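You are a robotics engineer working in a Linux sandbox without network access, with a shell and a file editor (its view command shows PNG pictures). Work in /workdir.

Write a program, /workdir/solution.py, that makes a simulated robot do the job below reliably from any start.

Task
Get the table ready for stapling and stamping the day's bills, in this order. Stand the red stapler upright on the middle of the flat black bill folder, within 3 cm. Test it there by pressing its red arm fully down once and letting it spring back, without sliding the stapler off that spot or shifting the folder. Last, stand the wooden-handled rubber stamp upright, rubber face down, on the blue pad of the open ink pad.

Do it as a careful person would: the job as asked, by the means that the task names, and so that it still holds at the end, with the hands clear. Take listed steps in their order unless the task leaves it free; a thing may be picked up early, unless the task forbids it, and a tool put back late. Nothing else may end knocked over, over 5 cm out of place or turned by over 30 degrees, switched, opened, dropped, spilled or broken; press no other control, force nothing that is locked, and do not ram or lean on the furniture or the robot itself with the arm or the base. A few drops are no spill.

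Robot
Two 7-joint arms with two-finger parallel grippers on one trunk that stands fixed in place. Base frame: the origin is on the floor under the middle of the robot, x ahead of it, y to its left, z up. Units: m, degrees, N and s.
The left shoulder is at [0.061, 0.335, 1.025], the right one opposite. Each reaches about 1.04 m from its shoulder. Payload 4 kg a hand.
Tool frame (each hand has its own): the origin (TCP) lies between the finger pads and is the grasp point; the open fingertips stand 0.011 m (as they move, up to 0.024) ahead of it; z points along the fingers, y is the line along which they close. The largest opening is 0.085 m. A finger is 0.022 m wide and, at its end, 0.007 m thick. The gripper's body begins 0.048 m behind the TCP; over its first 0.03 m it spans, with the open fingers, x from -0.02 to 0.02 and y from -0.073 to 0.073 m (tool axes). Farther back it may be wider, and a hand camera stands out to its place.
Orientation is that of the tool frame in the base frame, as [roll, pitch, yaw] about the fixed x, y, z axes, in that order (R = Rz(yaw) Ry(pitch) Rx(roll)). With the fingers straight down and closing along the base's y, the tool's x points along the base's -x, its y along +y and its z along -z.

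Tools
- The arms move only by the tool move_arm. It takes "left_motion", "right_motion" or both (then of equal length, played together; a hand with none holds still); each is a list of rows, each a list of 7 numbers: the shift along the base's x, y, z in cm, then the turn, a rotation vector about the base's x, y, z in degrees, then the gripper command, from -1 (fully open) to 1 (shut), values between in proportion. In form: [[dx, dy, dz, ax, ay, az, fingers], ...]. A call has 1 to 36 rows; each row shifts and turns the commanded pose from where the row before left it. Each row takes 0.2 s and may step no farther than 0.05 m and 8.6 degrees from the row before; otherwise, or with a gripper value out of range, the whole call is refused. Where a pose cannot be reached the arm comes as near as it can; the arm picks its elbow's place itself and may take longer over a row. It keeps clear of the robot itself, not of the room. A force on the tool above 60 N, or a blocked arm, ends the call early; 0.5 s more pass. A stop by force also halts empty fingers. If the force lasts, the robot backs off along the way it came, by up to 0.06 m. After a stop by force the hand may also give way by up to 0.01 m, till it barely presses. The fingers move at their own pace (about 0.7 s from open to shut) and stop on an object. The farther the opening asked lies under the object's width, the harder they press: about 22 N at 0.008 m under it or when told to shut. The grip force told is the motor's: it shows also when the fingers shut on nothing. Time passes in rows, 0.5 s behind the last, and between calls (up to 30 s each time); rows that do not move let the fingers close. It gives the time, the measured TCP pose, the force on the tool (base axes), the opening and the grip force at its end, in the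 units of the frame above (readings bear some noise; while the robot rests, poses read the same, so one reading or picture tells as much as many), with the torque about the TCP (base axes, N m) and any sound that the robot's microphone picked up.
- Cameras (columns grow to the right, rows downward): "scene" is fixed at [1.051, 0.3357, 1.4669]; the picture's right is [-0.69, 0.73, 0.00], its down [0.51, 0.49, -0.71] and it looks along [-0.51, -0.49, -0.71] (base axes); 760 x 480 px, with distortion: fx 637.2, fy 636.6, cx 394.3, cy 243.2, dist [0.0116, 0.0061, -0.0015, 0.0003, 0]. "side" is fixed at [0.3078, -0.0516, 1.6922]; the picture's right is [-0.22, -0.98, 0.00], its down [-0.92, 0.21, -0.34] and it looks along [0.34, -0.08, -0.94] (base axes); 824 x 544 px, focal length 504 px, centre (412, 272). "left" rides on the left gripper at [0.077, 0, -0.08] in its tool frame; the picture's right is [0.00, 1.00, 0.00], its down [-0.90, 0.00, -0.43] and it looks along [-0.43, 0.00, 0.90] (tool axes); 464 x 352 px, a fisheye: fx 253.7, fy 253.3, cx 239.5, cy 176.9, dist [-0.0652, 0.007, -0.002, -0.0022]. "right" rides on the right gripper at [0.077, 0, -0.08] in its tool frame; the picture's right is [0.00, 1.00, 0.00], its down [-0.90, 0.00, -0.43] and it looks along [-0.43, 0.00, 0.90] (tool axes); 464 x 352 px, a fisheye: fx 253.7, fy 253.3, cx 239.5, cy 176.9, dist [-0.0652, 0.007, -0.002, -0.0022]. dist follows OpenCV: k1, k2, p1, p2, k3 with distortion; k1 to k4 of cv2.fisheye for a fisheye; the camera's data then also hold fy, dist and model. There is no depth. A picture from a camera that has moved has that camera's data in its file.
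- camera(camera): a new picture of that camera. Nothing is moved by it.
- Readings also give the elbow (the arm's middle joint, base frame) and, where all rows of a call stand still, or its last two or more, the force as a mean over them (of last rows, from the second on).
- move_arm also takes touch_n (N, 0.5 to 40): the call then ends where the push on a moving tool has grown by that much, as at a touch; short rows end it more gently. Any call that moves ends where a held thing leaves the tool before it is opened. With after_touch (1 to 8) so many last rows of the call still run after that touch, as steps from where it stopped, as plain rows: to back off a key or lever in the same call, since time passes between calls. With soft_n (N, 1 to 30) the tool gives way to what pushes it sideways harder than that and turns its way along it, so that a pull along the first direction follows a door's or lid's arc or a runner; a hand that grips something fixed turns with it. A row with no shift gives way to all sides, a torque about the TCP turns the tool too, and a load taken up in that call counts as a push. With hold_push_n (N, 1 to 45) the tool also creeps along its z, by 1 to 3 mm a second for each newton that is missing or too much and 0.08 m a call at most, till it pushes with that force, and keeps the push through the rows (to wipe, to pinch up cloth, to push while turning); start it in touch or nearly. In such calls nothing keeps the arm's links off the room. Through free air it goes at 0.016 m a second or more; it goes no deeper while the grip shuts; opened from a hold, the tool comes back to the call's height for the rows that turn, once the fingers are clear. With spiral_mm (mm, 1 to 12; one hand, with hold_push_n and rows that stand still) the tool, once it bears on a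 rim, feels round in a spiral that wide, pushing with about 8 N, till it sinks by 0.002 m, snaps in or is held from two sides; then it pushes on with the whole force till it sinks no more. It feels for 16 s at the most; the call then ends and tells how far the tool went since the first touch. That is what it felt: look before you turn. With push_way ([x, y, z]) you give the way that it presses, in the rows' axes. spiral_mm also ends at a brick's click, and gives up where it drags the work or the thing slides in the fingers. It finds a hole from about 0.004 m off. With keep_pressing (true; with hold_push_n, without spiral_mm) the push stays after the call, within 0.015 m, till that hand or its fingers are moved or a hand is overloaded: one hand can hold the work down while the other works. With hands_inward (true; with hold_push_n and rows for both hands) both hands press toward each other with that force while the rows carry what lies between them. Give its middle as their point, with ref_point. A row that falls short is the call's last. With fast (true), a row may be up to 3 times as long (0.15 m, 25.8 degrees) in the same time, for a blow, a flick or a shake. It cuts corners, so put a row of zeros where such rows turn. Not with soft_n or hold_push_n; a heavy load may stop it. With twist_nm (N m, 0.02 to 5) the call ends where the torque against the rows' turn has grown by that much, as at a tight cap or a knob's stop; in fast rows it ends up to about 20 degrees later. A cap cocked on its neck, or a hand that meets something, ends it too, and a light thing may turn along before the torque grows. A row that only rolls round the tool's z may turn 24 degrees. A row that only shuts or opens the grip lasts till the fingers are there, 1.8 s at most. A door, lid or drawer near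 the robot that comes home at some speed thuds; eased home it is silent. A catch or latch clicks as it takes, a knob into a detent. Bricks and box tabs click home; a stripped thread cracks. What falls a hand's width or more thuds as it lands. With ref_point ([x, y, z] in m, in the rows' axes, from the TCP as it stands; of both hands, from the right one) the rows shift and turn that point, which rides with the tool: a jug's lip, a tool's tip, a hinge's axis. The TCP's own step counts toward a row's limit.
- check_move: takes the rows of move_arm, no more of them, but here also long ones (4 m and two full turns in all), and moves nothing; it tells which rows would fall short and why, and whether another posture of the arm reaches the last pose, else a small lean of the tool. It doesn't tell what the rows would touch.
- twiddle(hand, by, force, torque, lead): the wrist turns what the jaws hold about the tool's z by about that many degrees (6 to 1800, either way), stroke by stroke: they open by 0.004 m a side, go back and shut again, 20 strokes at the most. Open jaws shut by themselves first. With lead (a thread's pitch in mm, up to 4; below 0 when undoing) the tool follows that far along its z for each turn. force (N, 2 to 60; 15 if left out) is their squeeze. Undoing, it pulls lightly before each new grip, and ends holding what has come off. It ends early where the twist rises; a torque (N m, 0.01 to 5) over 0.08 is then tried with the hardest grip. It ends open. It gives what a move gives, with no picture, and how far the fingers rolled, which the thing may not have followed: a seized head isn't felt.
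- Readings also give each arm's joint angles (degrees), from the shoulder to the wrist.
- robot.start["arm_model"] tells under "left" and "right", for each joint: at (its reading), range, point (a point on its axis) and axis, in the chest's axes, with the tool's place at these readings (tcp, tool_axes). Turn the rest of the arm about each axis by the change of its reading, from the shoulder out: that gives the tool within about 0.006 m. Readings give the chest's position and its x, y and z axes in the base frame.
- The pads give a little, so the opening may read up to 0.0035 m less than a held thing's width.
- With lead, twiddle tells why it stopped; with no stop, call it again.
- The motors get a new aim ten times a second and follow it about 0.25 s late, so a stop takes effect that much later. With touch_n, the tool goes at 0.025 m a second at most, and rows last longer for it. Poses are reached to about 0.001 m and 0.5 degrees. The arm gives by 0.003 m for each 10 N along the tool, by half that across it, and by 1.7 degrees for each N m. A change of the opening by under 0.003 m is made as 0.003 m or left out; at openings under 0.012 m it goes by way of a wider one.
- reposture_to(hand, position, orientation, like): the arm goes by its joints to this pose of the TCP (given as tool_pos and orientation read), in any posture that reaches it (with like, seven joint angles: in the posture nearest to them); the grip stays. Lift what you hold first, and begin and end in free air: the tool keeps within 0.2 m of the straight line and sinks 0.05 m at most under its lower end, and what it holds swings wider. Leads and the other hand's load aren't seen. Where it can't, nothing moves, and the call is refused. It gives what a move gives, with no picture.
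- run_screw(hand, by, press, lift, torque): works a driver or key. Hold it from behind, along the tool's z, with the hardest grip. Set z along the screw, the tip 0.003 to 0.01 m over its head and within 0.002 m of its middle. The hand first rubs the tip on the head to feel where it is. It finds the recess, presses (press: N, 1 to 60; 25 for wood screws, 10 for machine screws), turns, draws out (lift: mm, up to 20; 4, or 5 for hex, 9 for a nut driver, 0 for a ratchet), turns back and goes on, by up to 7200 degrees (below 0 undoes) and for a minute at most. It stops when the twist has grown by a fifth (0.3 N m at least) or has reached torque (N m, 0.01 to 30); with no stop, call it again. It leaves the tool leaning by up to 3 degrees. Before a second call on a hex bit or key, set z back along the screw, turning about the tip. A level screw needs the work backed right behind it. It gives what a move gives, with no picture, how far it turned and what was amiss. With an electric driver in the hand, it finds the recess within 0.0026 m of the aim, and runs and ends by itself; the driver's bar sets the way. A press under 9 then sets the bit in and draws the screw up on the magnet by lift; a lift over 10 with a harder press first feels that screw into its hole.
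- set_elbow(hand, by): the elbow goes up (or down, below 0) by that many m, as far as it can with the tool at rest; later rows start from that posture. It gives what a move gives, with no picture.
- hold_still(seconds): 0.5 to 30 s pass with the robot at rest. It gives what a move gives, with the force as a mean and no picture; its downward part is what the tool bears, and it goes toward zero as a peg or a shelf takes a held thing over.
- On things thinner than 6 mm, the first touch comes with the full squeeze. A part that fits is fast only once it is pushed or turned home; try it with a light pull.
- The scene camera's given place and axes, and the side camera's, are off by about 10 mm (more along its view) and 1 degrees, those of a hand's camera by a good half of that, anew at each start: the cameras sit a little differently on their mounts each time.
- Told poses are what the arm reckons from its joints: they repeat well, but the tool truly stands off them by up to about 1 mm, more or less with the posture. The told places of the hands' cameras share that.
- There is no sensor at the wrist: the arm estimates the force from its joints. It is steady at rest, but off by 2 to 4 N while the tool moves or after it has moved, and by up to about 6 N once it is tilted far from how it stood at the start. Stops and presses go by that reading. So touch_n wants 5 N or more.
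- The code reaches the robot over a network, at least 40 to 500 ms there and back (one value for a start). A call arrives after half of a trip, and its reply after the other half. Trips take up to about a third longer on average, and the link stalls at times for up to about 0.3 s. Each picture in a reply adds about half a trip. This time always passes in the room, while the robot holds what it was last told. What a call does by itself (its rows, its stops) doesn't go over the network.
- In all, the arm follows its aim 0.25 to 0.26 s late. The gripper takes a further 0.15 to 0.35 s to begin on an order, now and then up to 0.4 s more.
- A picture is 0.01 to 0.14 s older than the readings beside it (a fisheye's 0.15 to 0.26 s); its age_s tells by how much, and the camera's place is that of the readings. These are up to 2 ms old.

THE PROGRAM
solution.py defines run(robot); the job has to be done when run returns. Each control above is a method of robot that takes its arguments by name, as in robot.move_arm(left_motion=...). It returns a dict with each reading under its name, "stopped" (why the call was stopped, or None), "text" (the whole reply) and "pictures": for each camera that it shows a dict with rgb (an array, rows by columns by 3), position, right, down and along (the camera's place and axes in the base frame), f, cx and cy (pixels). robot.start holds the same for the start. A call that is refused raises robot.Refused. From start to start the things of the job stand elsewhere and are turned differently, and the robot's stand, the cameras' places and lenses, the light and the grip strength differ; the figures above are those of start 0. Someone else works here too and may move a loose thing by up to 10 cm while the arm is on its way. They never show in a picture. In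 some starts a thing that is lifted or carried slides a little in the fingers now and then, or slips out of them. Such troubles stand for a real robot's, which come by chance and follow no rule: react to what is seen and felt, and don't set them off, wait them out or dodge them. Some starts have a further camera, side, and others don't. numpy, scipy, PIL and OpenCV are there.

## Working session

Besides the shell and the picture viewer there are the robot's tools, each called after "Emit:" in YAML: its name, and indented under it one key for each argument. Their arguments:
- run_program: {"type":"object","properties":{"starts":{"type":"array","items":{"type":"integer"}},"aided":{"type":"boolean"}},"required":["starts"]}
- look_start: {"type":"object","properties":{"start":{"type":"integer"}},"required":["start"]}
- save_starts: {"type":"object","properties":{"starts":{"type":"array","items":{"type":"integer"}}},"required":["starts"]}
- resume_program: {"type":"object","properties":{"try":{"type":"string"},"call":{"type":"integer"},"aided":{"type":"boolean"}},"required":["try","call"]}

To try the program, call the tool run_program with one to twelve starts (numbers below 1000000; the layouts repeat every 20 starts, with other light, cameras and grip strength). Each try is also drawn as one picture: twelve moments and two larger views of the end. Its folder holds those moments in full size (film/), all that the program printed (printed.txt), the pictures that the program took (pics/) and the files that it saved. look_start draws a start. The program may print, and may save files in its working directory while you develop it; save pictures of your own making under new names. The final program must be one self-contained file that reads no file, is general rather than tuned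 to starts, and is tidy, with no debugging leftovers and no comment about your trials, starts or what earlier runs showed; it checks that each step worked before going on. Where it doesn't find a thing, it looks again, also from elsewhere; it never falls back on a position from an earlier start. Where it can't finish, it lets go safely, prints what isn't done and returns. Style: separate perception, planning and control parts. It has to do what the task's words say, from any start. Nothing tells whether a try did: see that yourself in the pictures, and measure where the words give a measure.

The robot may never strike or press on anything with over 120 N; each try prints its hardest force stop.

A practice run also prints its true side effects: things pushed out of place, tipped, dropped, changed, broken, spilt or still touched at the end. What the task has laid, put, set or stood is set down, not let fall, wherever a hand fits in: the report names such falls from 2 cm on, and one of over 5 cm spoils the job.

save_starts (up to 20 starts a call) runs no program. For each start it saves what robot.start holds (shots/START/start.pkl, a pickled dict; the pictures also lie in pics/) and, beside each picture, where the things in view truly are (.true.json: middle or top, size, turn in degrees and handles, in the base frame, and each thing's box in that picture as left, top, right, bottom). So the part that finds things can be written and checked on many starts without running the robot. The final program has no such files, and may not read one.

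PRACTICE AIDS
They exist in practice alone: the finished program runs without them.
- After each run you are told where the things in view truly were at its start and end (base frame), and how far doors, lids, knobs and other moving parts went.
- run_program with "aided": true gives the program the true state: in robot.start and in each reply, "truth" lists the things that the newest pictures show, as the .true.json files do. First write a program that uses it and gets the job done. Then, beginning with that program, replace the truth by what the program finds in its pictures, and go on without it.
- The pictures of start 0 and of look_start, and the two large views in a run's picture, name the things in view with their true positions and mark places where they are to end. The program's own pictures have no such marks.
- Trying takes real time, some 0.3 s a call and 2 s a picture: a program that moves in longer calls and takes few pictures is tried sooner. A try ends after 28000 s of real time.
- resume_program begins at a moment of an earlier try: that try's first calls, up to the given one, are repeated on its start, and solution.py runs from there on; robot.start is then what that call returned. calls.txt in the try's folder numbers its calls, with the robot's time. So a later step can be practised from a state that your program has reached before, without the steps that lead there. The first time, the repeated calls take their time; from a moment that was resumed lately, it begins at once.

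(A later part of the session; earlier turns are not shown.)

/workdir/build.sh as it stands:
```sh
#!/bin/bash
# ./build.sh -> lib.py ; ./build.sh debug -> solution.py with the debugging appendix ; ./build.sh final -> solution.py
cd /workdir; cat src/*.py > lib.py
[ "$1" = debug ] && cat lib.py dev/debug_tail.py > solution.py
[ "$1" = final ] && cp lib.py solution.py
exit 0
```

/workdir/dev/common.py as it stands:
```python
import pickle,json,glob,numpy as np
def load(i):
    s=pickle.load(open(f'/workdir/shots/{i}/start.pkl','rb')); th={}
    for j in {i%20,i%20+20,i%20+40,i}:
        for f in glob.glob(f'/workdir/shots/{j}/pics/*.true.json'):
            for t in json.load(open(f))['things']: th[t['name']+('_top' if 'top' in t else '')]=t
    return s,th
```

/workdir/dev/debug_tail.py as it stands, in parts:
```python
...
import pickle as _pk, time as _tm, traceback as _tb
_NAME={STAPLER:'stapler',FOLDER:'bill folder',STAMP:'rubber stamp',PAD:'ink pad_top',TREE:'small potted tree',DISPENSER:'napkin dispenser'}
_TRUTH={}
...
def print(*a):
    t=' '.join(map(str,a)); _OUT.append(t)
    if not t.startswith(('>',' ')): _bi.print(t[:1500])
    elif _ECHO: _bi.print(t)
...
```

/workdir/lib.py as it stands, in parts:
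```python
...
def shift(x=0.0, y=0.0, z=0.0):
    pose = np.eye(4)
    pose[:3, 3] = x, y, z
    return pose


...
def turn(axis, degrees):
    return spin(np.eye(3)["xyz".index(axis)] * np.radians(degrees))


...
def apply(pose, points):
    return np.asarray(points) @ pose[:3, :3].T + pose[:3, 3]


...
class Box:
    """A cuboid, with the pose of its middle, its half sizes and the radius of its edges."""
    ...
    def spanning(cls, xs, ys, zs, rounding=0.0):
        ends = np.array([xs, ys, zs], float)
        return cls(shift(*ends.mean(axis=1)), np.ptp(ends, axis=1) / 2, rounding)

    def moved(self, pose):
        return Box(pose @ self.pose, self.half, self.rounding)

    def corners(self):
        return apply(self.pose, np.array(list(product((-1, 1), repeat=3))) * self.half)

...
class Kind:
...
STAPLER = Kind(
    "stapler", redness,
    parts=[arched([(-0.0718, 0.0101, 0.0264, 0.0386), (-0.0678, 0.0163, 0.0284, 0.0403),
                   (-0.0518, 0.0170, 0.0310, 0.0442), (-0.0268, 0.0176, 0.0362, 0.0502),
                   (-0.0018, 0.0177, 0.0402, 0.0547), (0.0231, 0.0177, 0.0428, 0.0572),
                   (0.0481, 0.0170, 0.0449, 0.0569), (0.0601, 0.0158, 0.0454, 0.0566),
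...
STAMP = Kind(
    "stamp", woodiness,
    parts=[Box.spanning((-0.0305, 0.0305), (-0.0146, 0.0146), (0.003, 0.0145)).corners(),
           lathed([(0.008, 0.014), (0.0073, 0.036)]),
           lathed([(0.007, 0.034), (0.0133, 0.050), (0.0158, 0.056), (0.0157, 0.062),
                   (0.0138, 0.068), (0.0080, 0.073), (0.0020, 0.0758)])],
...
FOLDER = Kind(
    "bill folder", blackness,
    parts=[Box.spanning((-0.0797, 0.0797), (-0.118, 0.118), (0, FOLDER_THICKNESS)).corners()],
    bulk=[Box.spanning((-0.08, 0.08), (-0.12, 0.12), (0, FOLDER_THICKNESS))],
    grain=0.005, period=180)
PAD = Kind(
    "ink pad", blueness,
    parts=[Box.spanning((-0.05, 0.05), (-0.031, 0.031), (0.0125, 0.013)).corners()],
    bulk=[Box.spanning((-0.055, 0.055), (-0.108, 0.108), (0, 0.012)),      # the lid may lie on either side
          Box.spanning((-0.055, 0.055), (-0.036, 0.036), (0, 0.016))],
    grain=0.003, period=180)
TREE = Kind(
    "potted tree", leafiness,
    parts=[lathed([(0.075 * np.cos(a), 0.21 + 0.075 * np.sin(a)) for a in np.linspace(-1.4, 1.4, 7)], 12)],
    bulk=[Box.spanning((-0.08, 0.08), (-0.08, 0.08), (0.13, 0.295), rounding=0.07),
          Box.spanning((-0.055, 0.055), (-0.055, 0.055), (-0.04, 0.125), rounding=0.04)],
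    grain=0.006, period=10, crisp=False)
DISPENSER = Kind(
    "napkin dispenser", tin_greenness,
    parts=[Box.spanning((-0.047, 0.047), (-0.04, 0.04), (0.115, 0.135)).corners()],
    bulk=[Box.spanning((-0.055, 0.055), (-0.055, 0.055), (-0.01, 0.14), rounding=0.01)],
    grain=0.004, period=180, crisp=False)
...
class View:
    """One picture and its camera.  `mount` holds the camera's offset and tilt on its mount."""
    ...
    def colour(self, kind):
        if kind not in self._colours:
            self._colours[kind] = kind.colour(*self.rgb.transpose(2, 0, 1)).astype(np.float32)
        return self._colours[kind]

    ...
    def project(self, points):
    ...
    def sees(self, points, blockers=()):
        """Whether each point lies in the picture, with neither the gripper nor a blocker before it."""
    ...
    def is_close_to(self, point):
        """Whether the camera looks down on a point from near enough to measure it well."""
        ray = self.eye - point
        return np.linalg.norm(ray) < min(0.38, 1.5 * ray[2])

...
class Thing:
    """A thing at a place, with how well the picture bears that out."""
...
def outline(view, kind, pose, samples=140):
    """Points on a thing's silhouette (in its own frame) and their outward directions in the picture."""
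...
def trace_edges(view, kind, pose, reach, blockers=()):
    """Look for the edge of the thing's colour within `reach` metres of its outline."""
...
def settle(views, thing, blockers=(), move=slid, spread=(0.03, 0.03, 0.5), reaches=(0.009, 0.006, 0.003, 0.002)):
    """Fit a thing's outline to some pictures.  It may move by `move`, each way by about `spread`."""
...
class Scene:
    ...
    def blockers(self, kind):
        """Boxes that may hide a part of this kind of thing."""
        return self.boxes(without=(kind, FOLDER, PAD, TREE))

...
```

```bash
cd /workdir && ls runs/008_start4/pics | head -20; cat runs/008_start4/debug.txt | cut -c1-220 | head -150
```

```text
000_left.json
000_left.png
000_right.json
000_right.png
000_scene.json
000_scene.png
000_side.json
000_side.png
003_left.json
003_left.png
004_right.json
004_right.png
007_scene.json
007_scene.png
008_side.json
008_side.png
010_left.json
010_left.png
013_left.json
013_left.png
> survey_table []
  #1 t1.9 move_arm left n6  pos[0.5015, 0.21, 1.1202] rpy[-180.0, 0.0, 180.0] F[0.7, -1.1, -1.6] w0.0851 g0  
  #2 t3.7 move_arm right n5  pos[0.4243, -0.1778, 1.1205] rpy[180.0, 0.0, -180.0] F[-0.6, 1.1, -1.3] w0.0851 g0  
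  #3 camera left
  #4 camera right
> work_with ['left']
  #5 t7.6 move_arm right n11  pos[0.408, -0.485, 1.1187] rpy[-180.0, -0.0, 120.0] F[-0.3, 2.5, -0.8] w0.0851 g0  
> search_table ['', '']
  #6 camera scene
  #7 camera side
  #8 t11.4 move_arm left n11  pos[0.5351, -0.0001, 1.119] rpy[180.0, 10.0, 180.0] F[-0.3, -0.9, -0.2] w0.0851 g0  
  #9 camera left
  #10 t16.4 move_arm left n19  pos[0.6273, 0.0532, 1.1206] rpy[-180.0, -20.0, -80.0] F[1.5, -0.8, -0.9] w0.0851 g0  
  #11 camera left
    survey 7.1s
      potted tree@(0.543,-0.357,0.750) h0 tilt0 fit0.00 sh0.00 m0.00 ERR(4,-2,0)/0 ttilt0
      napkin dispenser@(0.496,-0.243,0.750) h170 tilt0 fit0.00 sh0.00 m0.00 ERR(-3,-8,0)/4 ttilt0
      stapler@(0.572,0.038,0.750) h91 tilt0 fit0.00 sh0.00 m0.00 ERR(-2,-2,0)/1 ttilt0
      bill folder@(0.348,-0.053,0.750) h5 tilt0 fit0.00 sh0.00 m0.00 ERR(-1,-3,0)/1 ttilt0
      stamp@(0.678,-0.026,0.750) h25 tilt0 fit0.00 sh0.00 m0.00 ERR(-0,-3,0)/0 ttilt0
      ink pad@(0.651,-0.134,0.750) h14 tilt0 fit0.00 sh0.00 m0.00 ERR(-1,-2,0)/-0 ttiltNone
> place_stapler []
> stand ['stapler', 'bill folder']
> pick_up ['stapler', 'bill folder']
> hover_over ['stapler', 'bill folder']
> plan_transfer ['stapler', 'bill folder']
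> work_with ['left']
> study ['bill folder']
  #12 t27.6 move_arm left n12  pos[0.3479, -0.053, 0.9895] rpy[-180.0, 0.0, -80.0] F[-0.3, -1.1, 0.5] w0.0851 g0  
  #13 camera left
    update 0.1s mount[-0.0, -0.2, 0.4, -0.0, 0.0, 0.0]
      bill folder@(0.354,-0.061,0.750) h4 tilt0 fit0.79 sh1.00 m0.00 ERR(5,-11,0)/-0 ttilt0
> study ['stapler']
  #14 t30.8 move_arm left n9  pos[0.5716, 0.0383, 0.9903] rpy[180.0, -0.0, -80.0] F[0.0, -1.3, 0.5] w0.0851 g0  
  #15 camera left
    update 0.5s mount[-0.0, -2.0, 4.1, 0.1, 0.0, 0.0]
      stapler@(0.578,0.032,0.750) h90 tilt0 fit0.73 sh1.00 m0.00 ERR(4,-8,0)/-0 ttilt0
      stamp@(0.684,-0.031,0.750) h24 tilt0 fit0.84 sh1.00 m0.00 ERR(6,-8,0)/-1 ttilt0
  #16 t36.0 move_arm left n17  pos[0.5778, 0.0324, 0.9304] rpy[-180.0, 0.0, -180.0] F[0.7, -0.4, -0.1] w0.0851 g0  
  #17 camera left
    update 0.6s mount[2.7, 2.8, 9.4, -0.1, 0.1, 0.0]
      stapler@(0.573,0.040,0.750) h90 tilt0 fit0.95 sh1.00 m0.00 ERR(-1,-0,0)/-0 ttilt0
      GONE bill folder
      stamp@(0.678,-0.025,0.750) h23 tilt0 fit0.65 sh1.00 m0.00 ERR(0,-2,0)/-2 ttilt0
      ink pad@(0.651,-0.132,0.750) h14 tilt0 fit0.99 sh0.66 m0.00 ERR(-1,0,0)/-0 ttiltNone
> plan_transfer ['stapler', 'bill folder']
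> work_with ['left']
  #18 t41.1 move_arm left n15  pos[0.5736, 0.0361, 0.8862] rpy[180.0, 0.0, -90.0] F[-1.0, -1.0, 2.1] w0.0851 g0  
  #19 camera left
    update 0.7s mount[2.9, 2.7, 11.0, -0.1, 0.1, 0.0]
      stapler@(0.574,0.039,0.750) h90 tilt0 fit0.84 sh1.00 m0.00 ERR(-0,-1,0)/-0 ttilt0
      bill folder@(0.346,-0.050,0.750) h4 tilt0 fit0.99 sh0.41 m0.00 ERR(-3,0,0)/-0 ttilt0
      stamp@(0.677,-0.024,0.750) h25 tilt0 fit0.83 sh1.00 m0.00 ERR(-1,-1,0)/-0 ttilt0
  #20 t43.8 move_arm left n1  pos[0.5737, 0.0363, 0.8861] rpy[180.0, 0.0, -90.0] F[-0.9, -1.0, 2.1] w0.0643 g0  
  #21 t45.2 move_arm left n3  pos[0.5737, 0.0362, 0.8861] rpy[180.0, 0.0, -90.0] F[-0.9, -1.1, 2.1] w0.0643 g0  
  #22 t50.2 move_arm left n21 {'touch_n': 6.0} pos[0.5734, 0.0365, 0.7902] rpy[180.0, 0.0, -90.0] F[1.5, -0.7, 0.9] w0.0643 g0  
  #23 camera left
  #24 t52.7 move_arm left n1  pos[0.5737, 0.0365, 0.7907] rpy[180.0, 0.0, -91.0] F[1.4, -0.9, 1.2] w0.0349 g27  
  #25 t54.7 move_arm left n6  pos[0.5742, 0.0369, 0.8248] rpy[180.0, 0.0, -91.0] F[1.7, -0.3, -3.1] w0.0349 g27  
> bring_to ['stapler', 'bill folder']
> check_load []
  #26 camera left
    in hand 0.1s stapler@(0.573,0.039,0.786) h90 tilt1 fit0.95 sh0.40 m0.00 ERR(-0,-0,2)/-0 ttilt0 moved[-0.9, -0.7, 2.3] turned[-1.2, 0.8, 0.4]
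    update 0.1s mount[2.9, 2.7, 11.0, -0.1, 0.1, 0.0]
      stamp@(0.678,-0.024,0.750) h24 tilt0 fit0.81 sh0.87 m0.00 ERR(0,-1,0)/-1 ttilt0
  #27 t59.3 move_arm left n16  pos[0.3458, -0.0527, 0.8238] rpy[-179.0, 1.0, -86.0] F[0.8, -1.2, -2.8] w0.0349 g27  
> check_load []
  #28 camera left
    in hand 0.1s stapler@(0.346,-0.050,0.785) h94 tilt1 fit0.92 sh0.41 m0.00 ERR(-0,-1,1)/-0 ttilt1 moved[1.1, -0.0, 0.2] turned[0.1, -1.3, -0.3]
    update 0.1s mount[2.9, 2.7, 11.0, -0.1, 0.1, 0.0]
      GONE bill folder
Setback: the bill folder is not under the stapler.
> recover []
> set_aside ['']
  #29 t63.1 move_arm left n11  pos[0.4958, -0.031, 0.8235] rpy[180.0, 1.0, -90.0] F[-2.0, -1.3, -2.2] w0.0349 g28  
> check_load []
  #30 camera left
    in hand 0.1s stapler@(0.495,-0.028,0.785) h90 tilt1 fit0.95 sh0.40 m0.00 ERR(0,-1,2)/0 ttilt1 moved[-0.4, 0.1, 0.1] turned[0.3, 0.8, 0.1]
    update 0.1s mount[2.9, 2.7, 11.0, -0.1, 0.1, 0.0]
      GONE bill folder
> set_down ['']
  #31 t65.7 move_arm left n6  pos[0.4954, -0.0312, 0.8033] rpy[-180.0, 1.0, -90.0] F[-0.7, -0.5, -2.6] w0.0349 g27  
  #32 t68.2 move_arm left n11 {'touch_n': 5.0} pos[0.4956, -0.0303, 0.7913] rpy[180.0, 1.0, -90.0] F[-0.5, -2.0, -1.4] w0.0349 g27 stopped in row 8 (left hand): the force on the tool changed by as much as was asked; the 
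  #33 t69.8 move_arm left n7 {'touch_n': 5.0} pos[0.496, -0.0303, 0.7911] rpy[-180.0, 1.0, -90.0] F[-0.5, -1.4, -2.2] w0.0349 g27 stopped in row 4 (left hand): the force on the tool changed by as much as was asked; the c
  #34 t71.2 move_arm left n1  pos[0.4959, -0.0304, 0.7912] rpy[-179.0, 1.0, -90.0] F[-0.1, -1.4, -0.3] w0.0643 g0  
  #35 t73.8 move_arm left n9  pos[0.4948, -0.0327, 0.8861] rpy[-180.0, 1.0, -90.0] F[-1.7, -0.5, -1.0] w0.0643 g0  
  #36 t75.1 move_arm left n1  pos[0.4948, -0.0329, 0.8862] rpy[-180.0, 1.0, -90.0] F[-1.6, -0.7, -0.9] w0.0851 g0  
> place_stapler []
> stand ['stapler', 'bill folder']
> confirm ['stapler', 'bill folder']
  #37 camera left
    update 1.0s mount[3.2, 2.9, 11.0, -0.1, -0.0, -0.1]
      stapler@(0.495,-0.027,0.750) h90 tilt0 fit0.85 sh1.00 m0.00 ERR(-1,-0,0)/-0 ttilt0
      bill folder@(0.348,-0.052,0.750) h4 tilt0 fit0.69 sh0.74 m0.00 ERR(-1,-2,0)/-0 ttilt0
      stamp@(0.677,-0.024,0.750) h26 tilt0 fit0.78 sh1.00 m0.00 ERR(-1,-1,0)/1 ttilt0
      ink pad@(0.652,-0.132,0.750) h14 tilt0 fit0.91 sh0.97 m0.00 ERR(0,0,0)/-0 ttiltNone
> pick_up ['stapler', 'bill folder']
> hover_over ['stapler', 'bill folder']
> plan_transfer ['stapler', 'bill folder']
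> work_with ['left']
> study ['bill folder']
  #38 t79.7 move_arm left n8  pos[0.3472, -0.0517, 0.9896] rpy[180.0, -0.0, -100.0] F[1.9, -1.9, 0.7] w0.0851 g0  
  #39 camera left
    update 0.8s mount[3.0, 2.9, 11.0, -0.1, 0.0, -0.2]
      stapler@(0.496,-0.027,0.750) h90 tilt0 fit0.97 sh0.87 m0.00 ERR(-0,-0,0)/-0 ttilt0
      bill folder@(0.347,-0.052,0.750) h4 tilt0 fit0.80 sh1.00 m0.00 ERR(-2,-2,0)/0 ttilt0
> study ['stapler']
  #40 t83.1 move_arm left n7  pos[0.4967, -0.0271, 0.9905] rpy[180.0, 0.0, -100.0] F[-0.5, -1.5, -1.0] w0.0851 g0  
  #41 camera left
    update 0.9s mount[3.1, 2.7, 11.1, -0.2, 0.0, -0.2]
      stapler@(0.495,-0.028,0.750) h90 tilt0 fit0.90 sh1.00 m0.00 ERR(-1,-1,0)/-0 ttilt0
      bill folder@(0.348,-0.051,0.750) h4 tilt0 fit0.68 sh0.86 m0.00 ERR(-1,-1,0)/-0 ttilt0
      stamp@(0.677,-0.024,0.750) h28 tilt0 fit0.76 sh1.00 m0.00 ERR(-1,-1,0)/3 ttilt0
      ink pad@(0.652,-0.132,0.750) h14 tilt0 fit0.95 sh1.00 m0.00 ERR(-0,0,0)/-0 ttiltNone
  #42 t88.7 move_arm left n17  pos[0.4946, -0.027, 0.9302] rpy[180.0, 0.0, 0.0] F[0.6, -1.8, 0.1] w0.0851 g0  
  #43 camera left
    update 1.0s mount[3.1, 2.6, 11.2, -0.2, 0.1, -0.2]
      stapler@(0.495,-0.028,0.750) h90 tilt0 fit0.97 sh1.00 m0.00 ERR(-1,-1,0)/-0 ttilt0
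      bill folder@(0.347,-0.050,0.750) h4 tilt0 fit0.66 sh0.80 m0.00 ERR(-2,-0,0)/-0 ttilt0
      ink pad@(0.653,-0.132,0.750) h14 tilt0 fit0.99 sh0.44 m0.00 ERR(1,0,0)/0 ttiltNone
> plan_transfer ['stapler', 'bill folder']
> work_with ['left']
  #44 t94.3 move_arm left n15  pos[0.4943, -0.0304, 0.8866] rpy[-180.0, -0.0, 90.0] F[0.7, -0.6, 0.8] w0.0851 g0  
  #45 camera left
    update 1.2s mount[2.5, 2.0, 11.5, -0.3, 0.1, -0.3]
      stapler@(0.496,-0.028,0.750) h90 tilt0 fit0.86 sh1.00 m0.00 ERR(-0,-1,0)/-0 ttilt0
      bill folder@(0.348,-0.050,0.750) h4 tilt0 fit0.65 sh0.84 m0.00 ERR(-1,0,0)/0 ttilt0
      stamp@(0.679,-0.024,0.750) h26 tilt0 fit0.68 sh1.00 m0.00 ERR(1,-1,0)/1 ttilt0
      ink pad@(0.653,-0.132,0.750) h14 tilt0 fit0.98 sh0.44 m0.00 ERR(1,0,0)/-0 ttiltNone
  #46 t97.2 move_arm left n1  pos[0.4944, -0.0304, 0.8867] rpy[-180.0, -0.0, 90.0] F[0.8, -0.6, 0.8] w0.0643 g0  
  #47 t98.6 move_arm left n3  pos[0.4956, -0.0313, 0.8856] rpy[-180.0, -0.0, 90.0] F[0.2, -0.8, 0.6] w0.0643 g0  
  #48 t103.4 move_arm left n20 {'touch_n': 6.0} pos[0.4965, -0.0313, 0.7902] rpy[-180.0, -0.0, 90.0] F[-0.6, -1.7, 1.3] w0.0643 g0  
  #49 camera left
  #50 t106.0 move_arm left n1  pos[0.4965, -0.0312, 0.7908] rpy[180.0, -0.0, 90.0] F[-0.7, -2.0, 0.9] w0.0349 g28  
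  #51 t108.0 move_arm left n6  pos[0.4967, -0.0315, 0.8257] rpy[180.0, -0.0, 90.0] F[-1.2, -2.7, -3.6] w0.0349 g27  
> bring_to ['stapler', 'bill folder']
> check_load []
  #52 camera left
    in hand 0.1s stapler@(0.496,-0.028,0.786) h90 tilt0 fit0.95 sh0.50 m0.00 ERR(-1,-1,1)/0 ttilt0 moved[-0.6, 0.8, 1.3] turned[0.3, 0.4, 0.4]
    update 0.0s mount[2.5, 2.0, 11.5, -0.3, 0.1, -0.3]
  #53 t111.5 move_arm left n11  pos[0.3482, -0.0538, 0.8252] rpy[180.0, 0.0, 94.0] F[2.9, -2.2, -2.9] w0.0349 g28  
> check_load []
  #54 camera left
    in hand 0.0s stapler@(0.348,-0.050,0.786) h94 tilt0 fit0.94 sh0.44 m0.00 ERR(-0,-0,2)/-0 ttilt0 moved[0.1, 0.1, 0.5] turned[0.2, -0.4, -0.2]
    update 0.1s mount[2.5, 2.0, 11.5, -0.3, 0.1, -0.3]
      bill folder@(0.346,-0.027,0.750) h3 tilt0 fit0.48 sh0.39 m0.00 ERR(-3,23,0)/-1 ttilt0
  #55 t113.7 move_arm left n4  pos[0.3459, -0.0309, 0.8238] rpy[-180.0, 1.0, 93.0] F[3.3, -3.0, -2.4] w0.0349 g28  
> check_load []
  #56 camera left
    in hand 0.1s stapler@(0.345,-0.028,0.784) h93 tilt1 fit0.95 sh0.49 m0.00 ERR(0,-1,1)/0 ttilt1 moved[-0.3, -0.3, -0.5] turned[-0.1, 0.5, 0.2]
```

```bash
cd /workdir && python3 -c "
import pickle
L=pickle.load(open('runs/008_start4/log.pkl','rb'))
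for i,(m,k,r) in enumerate(L[:8]): print(i,m,list(k),list(r)[:30], {c:list(p) for c,p in r['pictures'].items()})
import json
print(json.dumps(L[3][2].get('truth'),indent=0)[:1500])
"
```

```text
0 start [] ['stopped', 'text', 't', 'left_tool_pos', 'left_orientation', 'left_contact_force', 'left_torque', 'left_width', 'left_grasp_force', 'left_joint angles', 'left_elbow', 'right_tool_pos', 'right_orientation', 'right_contact_force', 'right_torque', 'right_width', 'right_grasp_force', 'right_joint angles', 'right_elbow', 'chest position', 'chest axes', 'truth', 'pictures', 'arm_model'] {'scene': ['position', 'right', 'down', 'along', 'f', 'cx', 'cy', 'fy', 'dist', 'model', 'age_s', 'rgb'], 'right': ['position', 'right', 'down', 'along', 'f', 'cx', 'cy', 'fy', 'dist', 'model', 'age_s', 'rgb'], 'left': ['position', 'right', 'down', 'along', 'f', 'cx', 'cy', 'fy', 'dist', 'model', 'age_s', 'rgb'], 'side': ['position', 'right', 'down', 'along', 'f', 'cx', 'cy', 'age_s', 'rgb']}
1 move_arm ['left_motion'] ['stopped', 'text', 't', 'left_tool_pos', 'left_orientation', 'left_contact_force', 'left_torque', 'left_width', 'left_grasp_force', 'left_joint angles', 'left_elbow', 'right_tool_pos', 'right_orientation', 'right_contact_force', 'right_torque', 'right_width', 'right_grasp_force', 'right_joint angles', 'right_elbow', "left joints allow a turn about the tool's z of", 'chest position', 'chest axes', 'truth', 'pictures'] {}
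2 move_arm ['right_motion'] ['stopped', 'text', 't', 'left_tool_pos', 'left_orientation', 'left_contact_force', 'left_torque', 'left_width', 'left_grasp_force', 'left_joint angles', 'left_elbow', 'right_tool_pos', 'right_orientation', 'right_contact_force', 'right_torque', 'right_width', 'right_grasp_force', 'right_joint angles', 'right_elbow', "right joints allow a turn about the tool's z of", 'chest position', 'chest axes', 'truth', 'pictures'] {}
3 camera ['camera'] ['stopped', 'text', 'taken', 'truth', 'pictures'] {'left': ['position', 'right', 'down', 'along', 'f', 'cx', 'cy', 'fy', 'dist', 'model', 'age_s', 'rgb']}
4 camera ['camera'] ['stopped', 'text', 'taken', 'truth', 'pictures'] {'right': ['position', 'right', 'down', 'along', 'f', 'cx', 'cy', 'fy', 'dist', 'model', 'age_s', 'rgb']}
5 move_arm ['right_motion'] ['stopped', 'text', 't', 'left_tool_pos', 'left_orientation', 'left_contact_force', 'left_torque', 'left_width', 'left_grasp_force', 'left_joint angles', 'left_elbow', 'right_tool_pos', 'right_orientation', 'right_contact_force', 'right_torque', 'right_width', 'right_grasp_force', 'right_joint angles', 'right_elbow', "right joints allow a turn about the tool's z of", 'chest position', 'chest axes', 'truth', 'pictures'] {}
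6 camera ['camera'] ['stopped', 'text', 'taken', 'truth', 'pictures'] {'scene': ['position', 'right', 'down', 'along', 'f', 'cx', 'cy', 'fy', 'dist', 'model', 'age_s', 'rgb']}
7 camera ['camera'] ['stopped', 'text', 'taken', 'truth', 'pictures'] {'side': ['position', 'right', 'down', 'along', 'f', 'cx', 'cy', 'age_s', 'rgb']}
[
{
"name": "stapler",
"centre": [
0.574,
0.04,
0.766
],
"size": [
0.15,
0.038,
0.032
],
"yaw": -90.0,
"tilt": 0,
"foot_top_z": [
0.75,
0.782
]
},
{
"name": "bill folder",
"centre": [
0.349,
-0.05,
0.756
],
"size": [
0.16,
0.24,
0.012
],
"yaw": -176.0,
"tilt": 0,
"foot_top_z": [
0.75,
0.762
]
},
{
"name": "stapler arm",
"centre": [
0.574,
0.039,
0.791
],
"handles": [
[
0.574,
0.08,
0.806
]
],
"moves": "turns",
"axis": [
-1.0,
0.0,
0.0
],
"pivot": [
0.574,
-0.019,
0.774
],
"now": -0.0,
"shut_open": [
0.0,
9.0
]
},
{
"name": "rubber stamp",
"centre": [
0.678,
-0.023,
0.789
],
"size": [
0.062,
0.032,
0.078
],
"yaw": -155.0,
"tilt": 0,
"foot_top_z": [
0.75,
0.828
],
"handles": [
[
0.678,
-0.023,
0.811
]
]
},
{
"name": "ink pad",
"top": [
0.652,
-0.132,
0.764
],
"size": [
0.096,
0.058
],
"yaw": -166.0
},
{
"name": "napkin dispenser",
"centre": [
0.499,
-0.235,
0.817
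],
"size": [
0.095,
0.1,
0.135
],
"yaw": 166.0,
"tilt": 0,
"foot_top_z": [
0.75,
0.885
]
},
{
"name": "small potted tree",
"centre": [
0.539,
-0.355,
0.892
],
"size": [
0.13,
0.13,
0.285
],
"yaw": -180.0,
"tilt": 0,
"foot_top_z": [
0.75,
1.035
]
},
{
"name": "ink pad",
"centre": [
0.661,
-0.167,
0.758
],
"size": [
0.11,
0.144,
0.016
],
"yaw": -166.0,
"tilt": 0,
"foot_top_z": [
0.75,
0.766
]
}
]
```

```bash
cd /workdir && cat > dev/runs.py <<'EOF'
import sys,glob,pickle,os,re; sys.path[:0]=['/workdir','/workdir/dev']
from lib import *
cv2.setNumThreads(1)
NAME={STAPLER:'stapler',FOLDER:'bill folder',STAMP:'rubber stamp',PAD:'ink pad_top',TREE:'small potted tree',DISPENSER:'napkin dispenser'}
def tool(s,h):
    T=shift(*s[h+'_tool_pos']); T[:3,:3]=Rotation.from_euler('xyz',s[h+'_orientation'],degrees=True).as_matrix(); return T
def load_run(name):
    d=f'/workdir/runs/{name}'; L=pickle.load(open(d+'/log.pkl','rb'))
    files=sorted(f for f in glob.glob(d+'/pics/*.png') if not os.path.basename(f).startswith('000_')); k=0
    for m,kw,r in L:
        for c,p in r['pictures'].items():
            if m=='start': f=f'{d}/pics/000_{c}.png'
            else: f=files[k]; k+=1; assert f.endswith(c+'.png'),(f,c)
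            p['rgb']=cv2.imread(f)[...,::-1].copy(); p['file']=f
    return L
def truth_pose(th,k):
    t=th[NAME[k]]; c=t.get('centre',t.get('top')); z=t['foot_top_z'][0] if k in(STAPLER,STAMP) else .75
    return shift(c[0],c[1],z)@turn('z',t['yaw']+(180 if k is STAPLER else 0))
def views_of(name):
    """(index, camera, View, truth dict, holding)"""
    L=load_run(name); th={}; last=L[0][2]; txt=open(f'/workdir/runs/{name}/debug.txt').read(); mounts={}
    for cam,mt in re.findall(r'camera (left|right)\n(?:    in hand.*\n)?    update \S+ mount(\[.*\])',txt):
        m=np.array(eval(mt)); mounts[cam]=np.r_[m[:3]/1e3,np.radians(m[3:])]
    for i,(m,kw,r) in enumerate(L):
        for x in r.get('truth') or []: th[x['name']+('_top' if 'top' in x else '')]=x
        if 'left_tool_pos' in r: last=r
        for c,p in r['pictures'].items():
            hand=c in('left','right')
            v=View(p,mounts.get(c),tool(last,c) if hand else None,last[c+'_width'] if hand else .085); v.raw=p['rgb']
            yield i,c,v,dict(th),hand and last[c+'_grasp_force']>5
def overlay(v,things,scale=2,img=None,blockers=lambda k:()):
    im=np.ascontiguousarray(v.raw[...,::-1] if img is None else img); im=cv2.resize(im,None,fx=scale,fy=scale,interpolation=cv2.INTER_CUBIC)
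    for k,T in things:
        pts,_=outline(v,k,T); P=apply(T,pts); seen=v.sees(P,blockers(k))
        for p,s in zip(v.project(P),seen): cv2.circle(im,tuple(int(x) for x in (p+.5)*scale),1,(0,255,0) if s else (255,0,255),-1)
    return im
def grey(c): return cv2.cvtColor(np.uint8(np.clip(c*127+64,0,255)),cv2.COLOR_GRAY2BGR)
def sheet(ims,cols,out='/workdir/my/m.png'):
    H=max(i.shape[0] for i in ims);W=max(i.shape[1] for i in ims)
    ims=[cv2.copyMakeBorder(i,0,H-i.shape[0],0,W-i.shape[1],0) for i in ims]
    while len(ims)%cols: ims.append(ims[0]*0)
    cv2.imwrite(out,np.vstack([np.hstack(ims[k:k+cols]) for k in range(0,len(ims),cols)]))
def label(im,t): cv2.putText(im,t,(5,18),0,.55,(0,255,255),2); return im
EOF
cat > my/t1.py <<'EOF'
import sys; sys.path.insert(0,'dev')
from runs import *
ims=[]
for name,idx in (('008_start4',(13,17,28,54)),):
    for i,c,v,th,hold in views_of(name):
        if i in idx:
            T=[(FOLDER,truth_pose(th,FOLDER))]
            ims+= [label(overlay(v,T,1.5),f'{name} {i}')]
sheet(ims,2)
EOF
export OMP_NUM_THREADS=1 OPENBLAS_NUM_THREADS=1; ./build.sh; python3 my/t1.py
```

```text
(no output)
```

View /workdir/my/m.png

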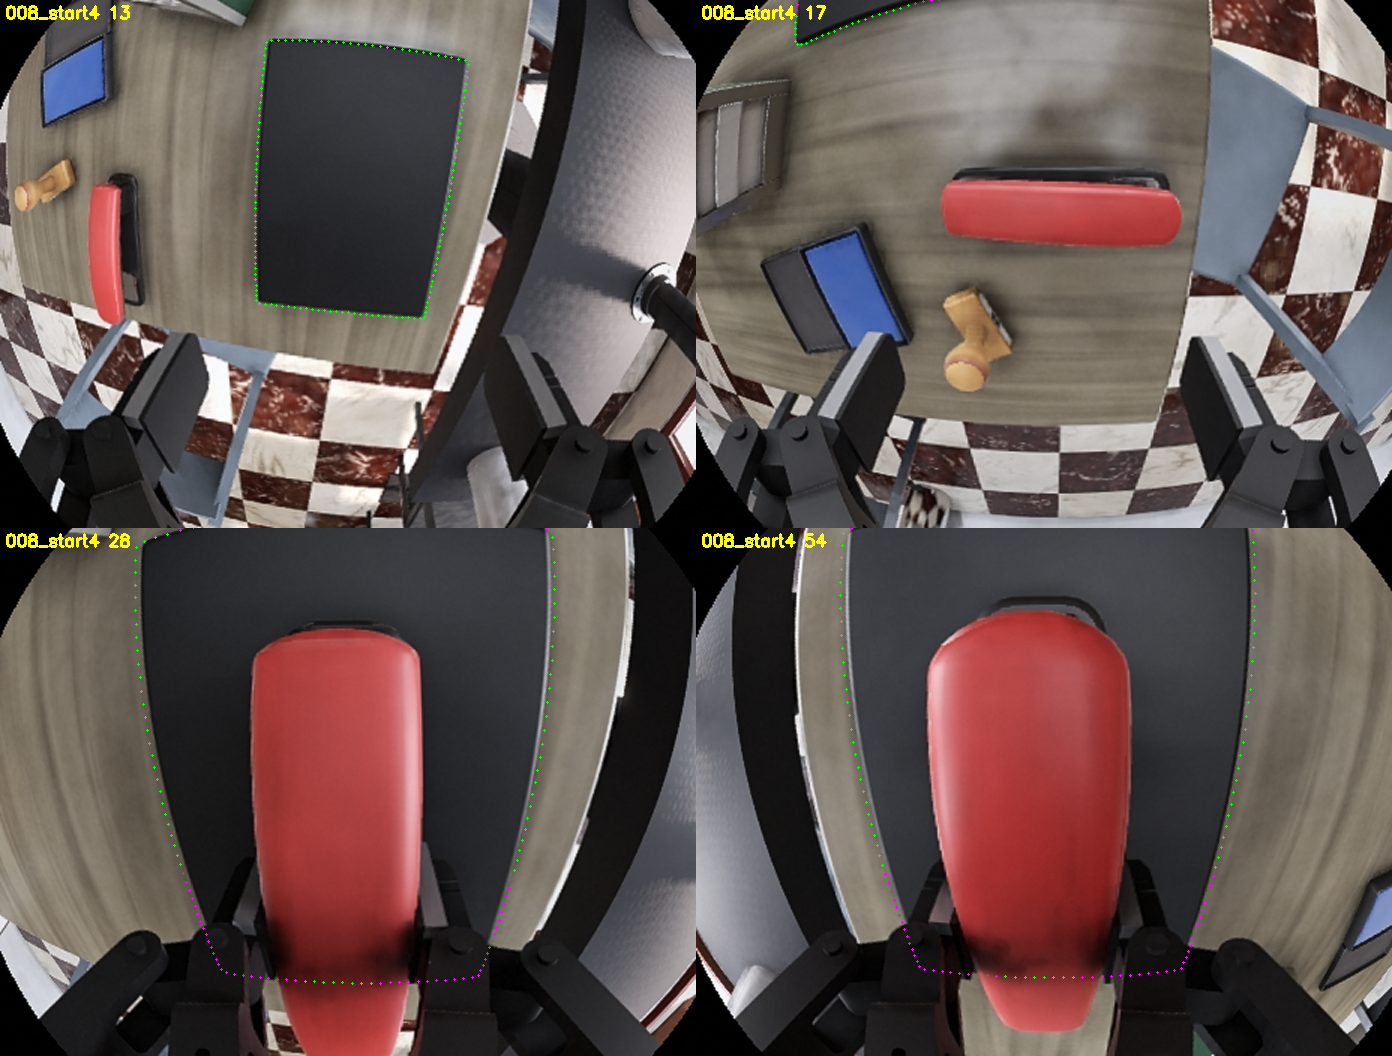

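```bash
cd /workdir && cat > my/t2.py <<'EOF'
import sys; sys.path.insert(0,'dev')
from runs import *
import lib
data=[]
for name in sorted(os.path.basename(d) for d in glob.glob('runs/008_*')):
    if name=='008_start10': continue
    for i,c,v,th,hold in views_of(name):
        if c in('left','right') and 'bill folder' in th and i>12:
            T=truth_pose(th,FOLDER)
            if v.is_close_to(T[:3,3]):
                bl=[b.moved(truth_pose(th,k)) for k in(STAPLER,STAMP,DISPENSER) if NAME[k] in th for b in k.bulk]
                e=trace_edges(v,FOLDER,T,.004,bl)
                if e.shown>.35: data.append((name,i,v,T,bl))
print(len(data))
import pickle
def score(parts):
    K=Kind('f',blackness,parts,FOLDER.bulk,.005,180); fs=[]
    for name,i,v,T,bl in data[::3]:
        v._colours[K]=v.colour(FOLDER)
        t=settle([v],Thing(K,T),bl,reaches=(.004,.002),spread=(.003,.003,.02)); fs.append(t.fit); del v._colours[K]
    return np.round(np.percentile(fs,[0,10,50,90]),2),round(np.mean(fs),3)
for hx,hy,z0,z1 in((.0797,.118,0,.012),(.078,.118,0,.012),(.078,.117,0,.012),(.077,.117,0,.012),(.0785,.1175,.002,.011),(.0785,.1185,.002,.011),(.079,.119,.002,.010)):
    print(hx,hy,z0,z1,score([Box.spanning((-hx,hx),(-hy,hy),(z0,z1)).corners()]))
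EOF
export OMP_NUM_THREADS=1 OPENBLAS_NUM_THREADS=1; python3 my/t2.py; cat > my/t3.py <<'EOF'
import sys; sys.path.insert(0,'dev')
from runs import *
ims=[]
for name,idx in (('008_start4',(13,28)),):
    for i,c,v,th,hold in views_of(name):
        if i in idx:
            T=[(FOLDER,truth_pose(th,FOLDER))]
            im=overlay(v,T,6)
            if i==13: ims+=[im[100:600,950:1400],im[100:600,1550:2000],im[850:1350,950:1400],im[850:1350,1450:1900]]
            else: ims+=[im[0:500,450:900],im[0:500,1950:2400]]
sheet(ims,3)
EOF
python3 my/t3.py
```

```text
158
0.0797 0.118 0 0.012 (array([0.38, 0.55, 0.7 , 0.79]), np.float64(0.685))
0.078 0.118 0 0.012 (array([0.4 , 0.59, 0.85, 0.97]), np.float64(0.821))
0.078 0.117 0 0.012 (array([0.4 , 0.61, 0.84, 0.9 ]), np.float64(0.794))
0.077 0.117 0 0.012 (array([0.6 , 0.77, 0.89, 0.95]), np.float64(0.88))
0.0785 0.1175 0.002 0.011 (array([0.43, 0.6 , 0.85, 0.9 ]), np.float64(0.801))
0.0785 0.1185 0.002 0.011 (array([0.43, 0.6 , 0.87, 0.95]), np.float64(0.824))
0.079 0.119 0.002 0.01 (array([0.46, 0.68, 0.85, 0.92]), np.float64(0.814))
```

View /workdir/my/m.png

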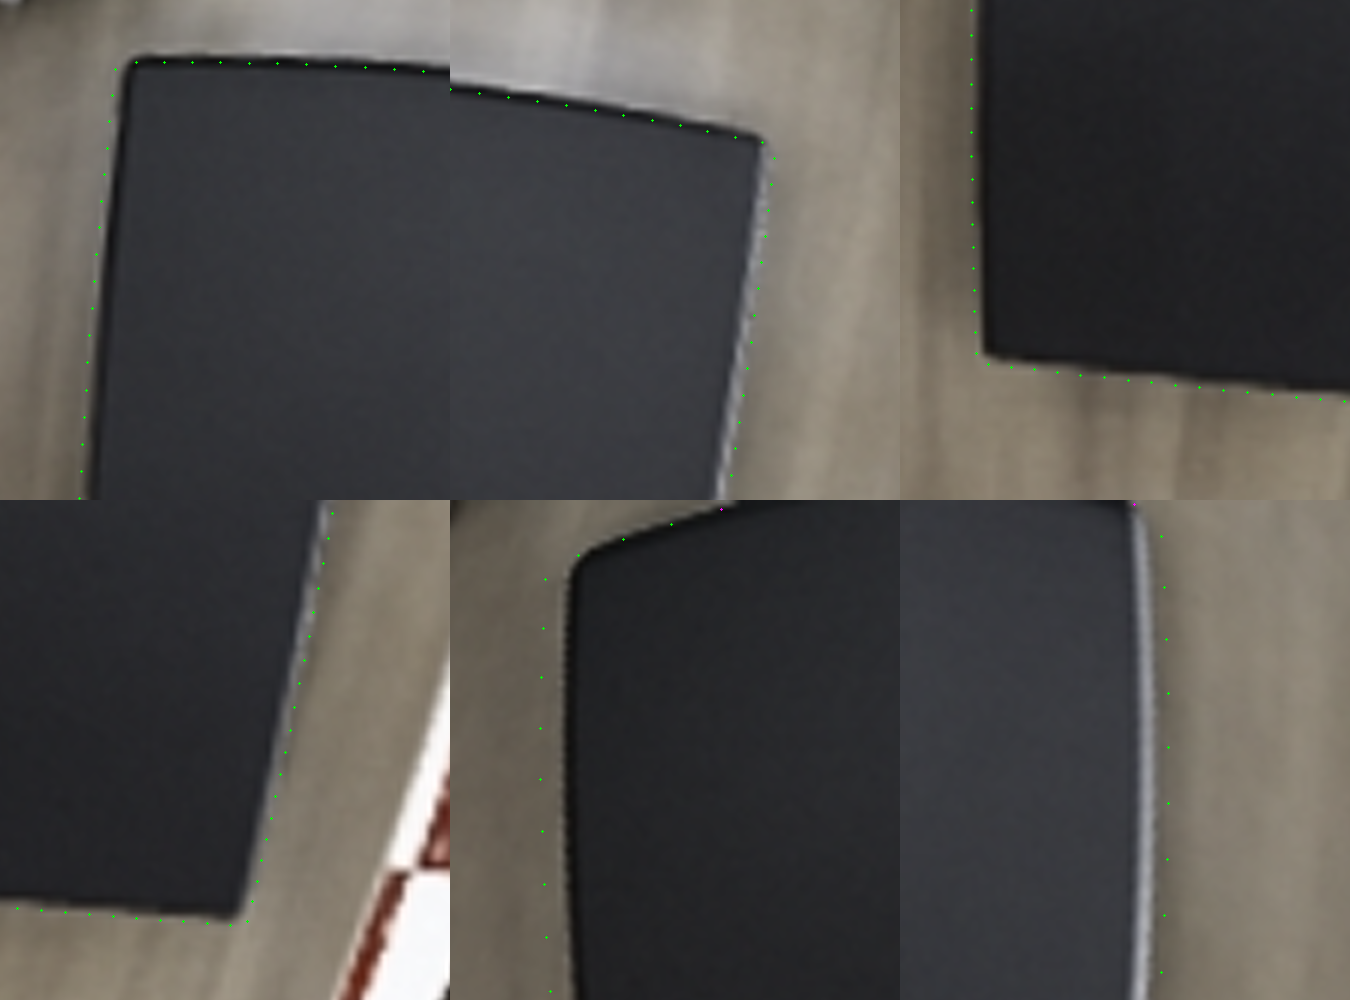

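```bash
cd /workdir && cat > my/t4.py <<'EOF'
import sys; sys.path.insert(0,'dev')
from runs import *
ims=[]
for name in ('008_start10','008_start11'):
    n=0
    for i,c,v,th,hold in views_of(name):
        if 'bill folder' not in th or i==0: continue
        T=truth_pose(th,FOLDER); e=trace_edges(v,FOLDER,T,.004)
        if e.shown>.5 and n<8:
            n+=1; s=1 if c in('left','right') else .6
            ims+=[label(overlay(v,[],s),f'{name} {i} {c}')]
sheet(ims,4)
EOF
export OMP_NUM_THREADS=1 OPENBLAS_NUM_THREADS=1; python3 my/t4.py
```

```text
(no output)
```

View /workdir/my/m.png

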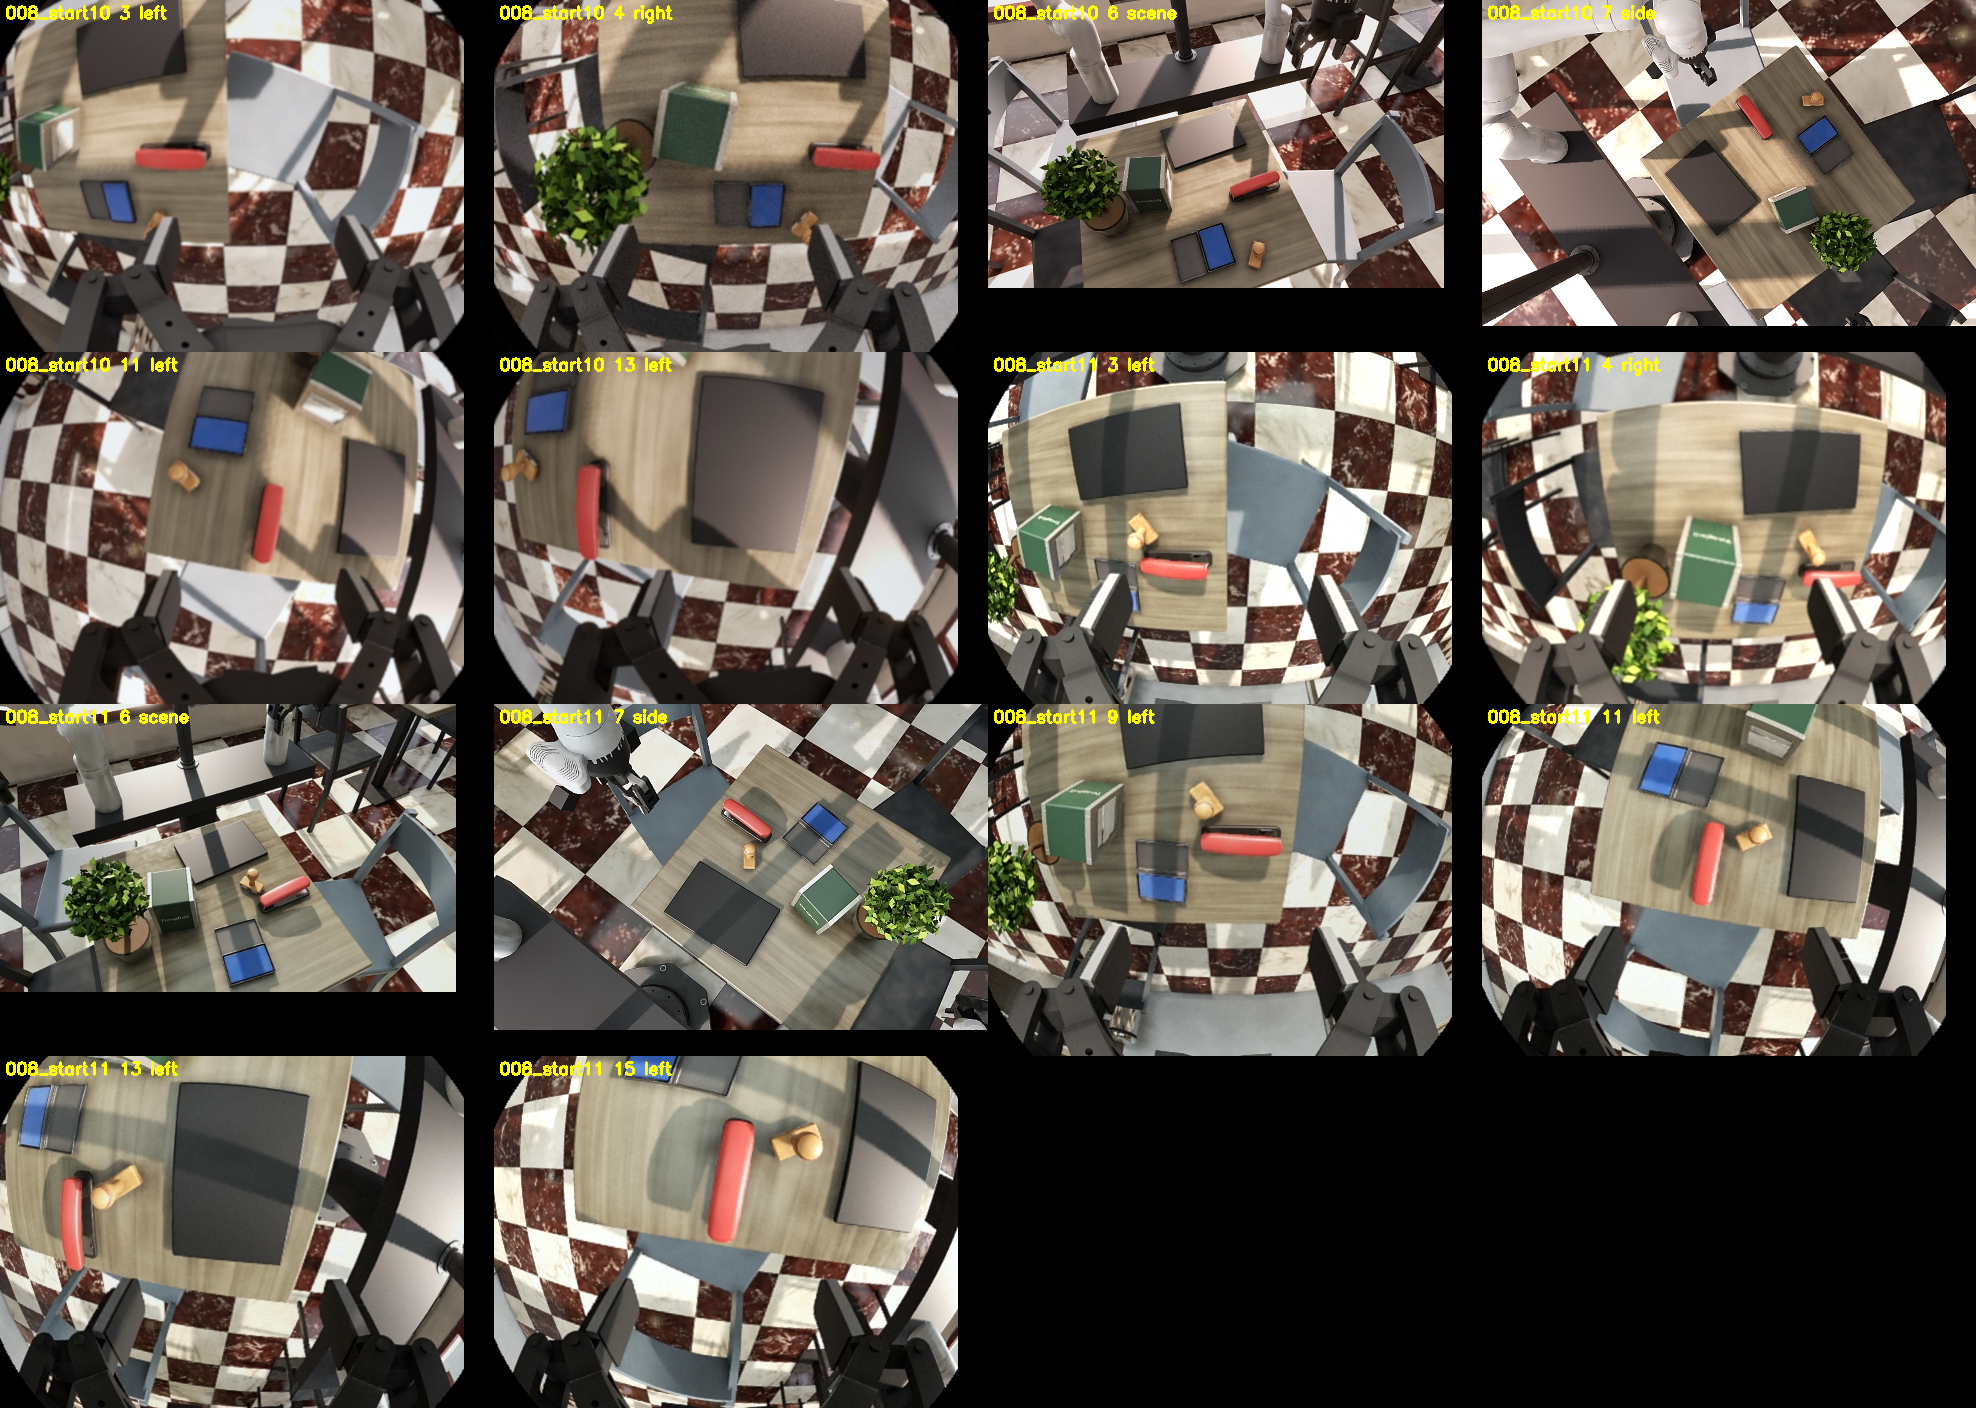

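```bash
cd /workdir && cat > dev/allviews.py <<'EOF'
from runs import *
from common import load
def all_views(starts=range(60),runs='runs/008_*'):
    for i in starts:
        s,th=load(i)
        for c,p in s['pictures'].items():
            v=View(p,tool=tool(s,c) if c in('left','right') else None); v.raw=p['rgb']
            yield f's{i}',0,c,v,th,False
    for name in sorted(os.path.basename(d) for d in glob.glob(runs)):
        for i,c,v,th,hold in views_of(name):
            if i: yield name,i,c,v,th,hold
def true_blockers(th,without=()): return [b.moved(truth_pose(th,k)) for k in(STAPLER,STAMP,DISPENSER,TREE) if NAME[k] in th and k not in without for b in k.bulk]
EOF
cat > my/t5.py <<'EOF'
import sys; sys.path.insert(0,'dev')
from allviews import *
rng=np.random.default_rng(0); D=[]
for name,i,c,v,th,hold in all_views():
    if 'bill folder' not in th: continue
    T=truth_pose(th,FOLDER); bl=true_blockers(th)
    m=.006 if name[0]!='s' and c in('left','right') else .02
    P=rng.uniform(-1,1,(3000,2))*[.08+m+.025,.12+m+.025]; d=np.max(np.abs(P)-[.08,.12],axis=1); keep=np.abs(d)>m
    P=apply(T,np.c_[P,np.where(d<0,.012,0)])[keep]; ins=d[keep]<0; seen=v.sees(P,bl); px=v.project(P[seen]).round().astype(int); ins=ins[seen]
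    if ins.sum()<200 or (~ins).sum()<200: continue
    rgb=v.rgb[px[:,1],px[:,0]]
    G=np.array([(x,y,.75) for x in np.linspace(.35,.7,20) for y in np.linspace(-.25,.1,20)]); q=v.project(G[v.sees(G)]).round().astype(int)
    D.append((name,i,c,rgb[ins][:200],rgb[~ins][:200],v.rgb[q[:,1],q[:,0]]))
pickle.dump(D,open('my/foldercol.pkl','wb')); print(len(D))
EOF
export OMP_NUM_THREADS=1 OPENBLAS_NUM_THREADS=1; python3 my/t5.py
cat > my/t6.py <<'EOF'
import pickle,numpy as np,cv2
D=pickle.load(open('my/foldercol.pkl','rb'))
def f(c): r,g,b=(c+10).T; return np.c_[np.log(g),np.log(r/g),np.log(g/b)]
im=np.full((700,1400,3),255,np.uint8)
for d in D:
    for arr,col in((d[3],(0,0,0)),(d[4],(0,140,255))):
        for L,rg,gb in f(arr[:12]):
            cv2.circle(im,(int((L-2.8)*240),int(500-gb*1200)),1,col,-1)
            cv2.circle(im,(int(900+rg*1500),int(500-gb*1200)),1,col,-1)
cv2.line(im,(0,500),(1400,500),(255,0,0)); cv2.line(im,(900,0),(900,700),(255,0,0))
cv2.imwrite('my/m.png',im)
EOF
python3 my/t6.py
```

```text
498
```

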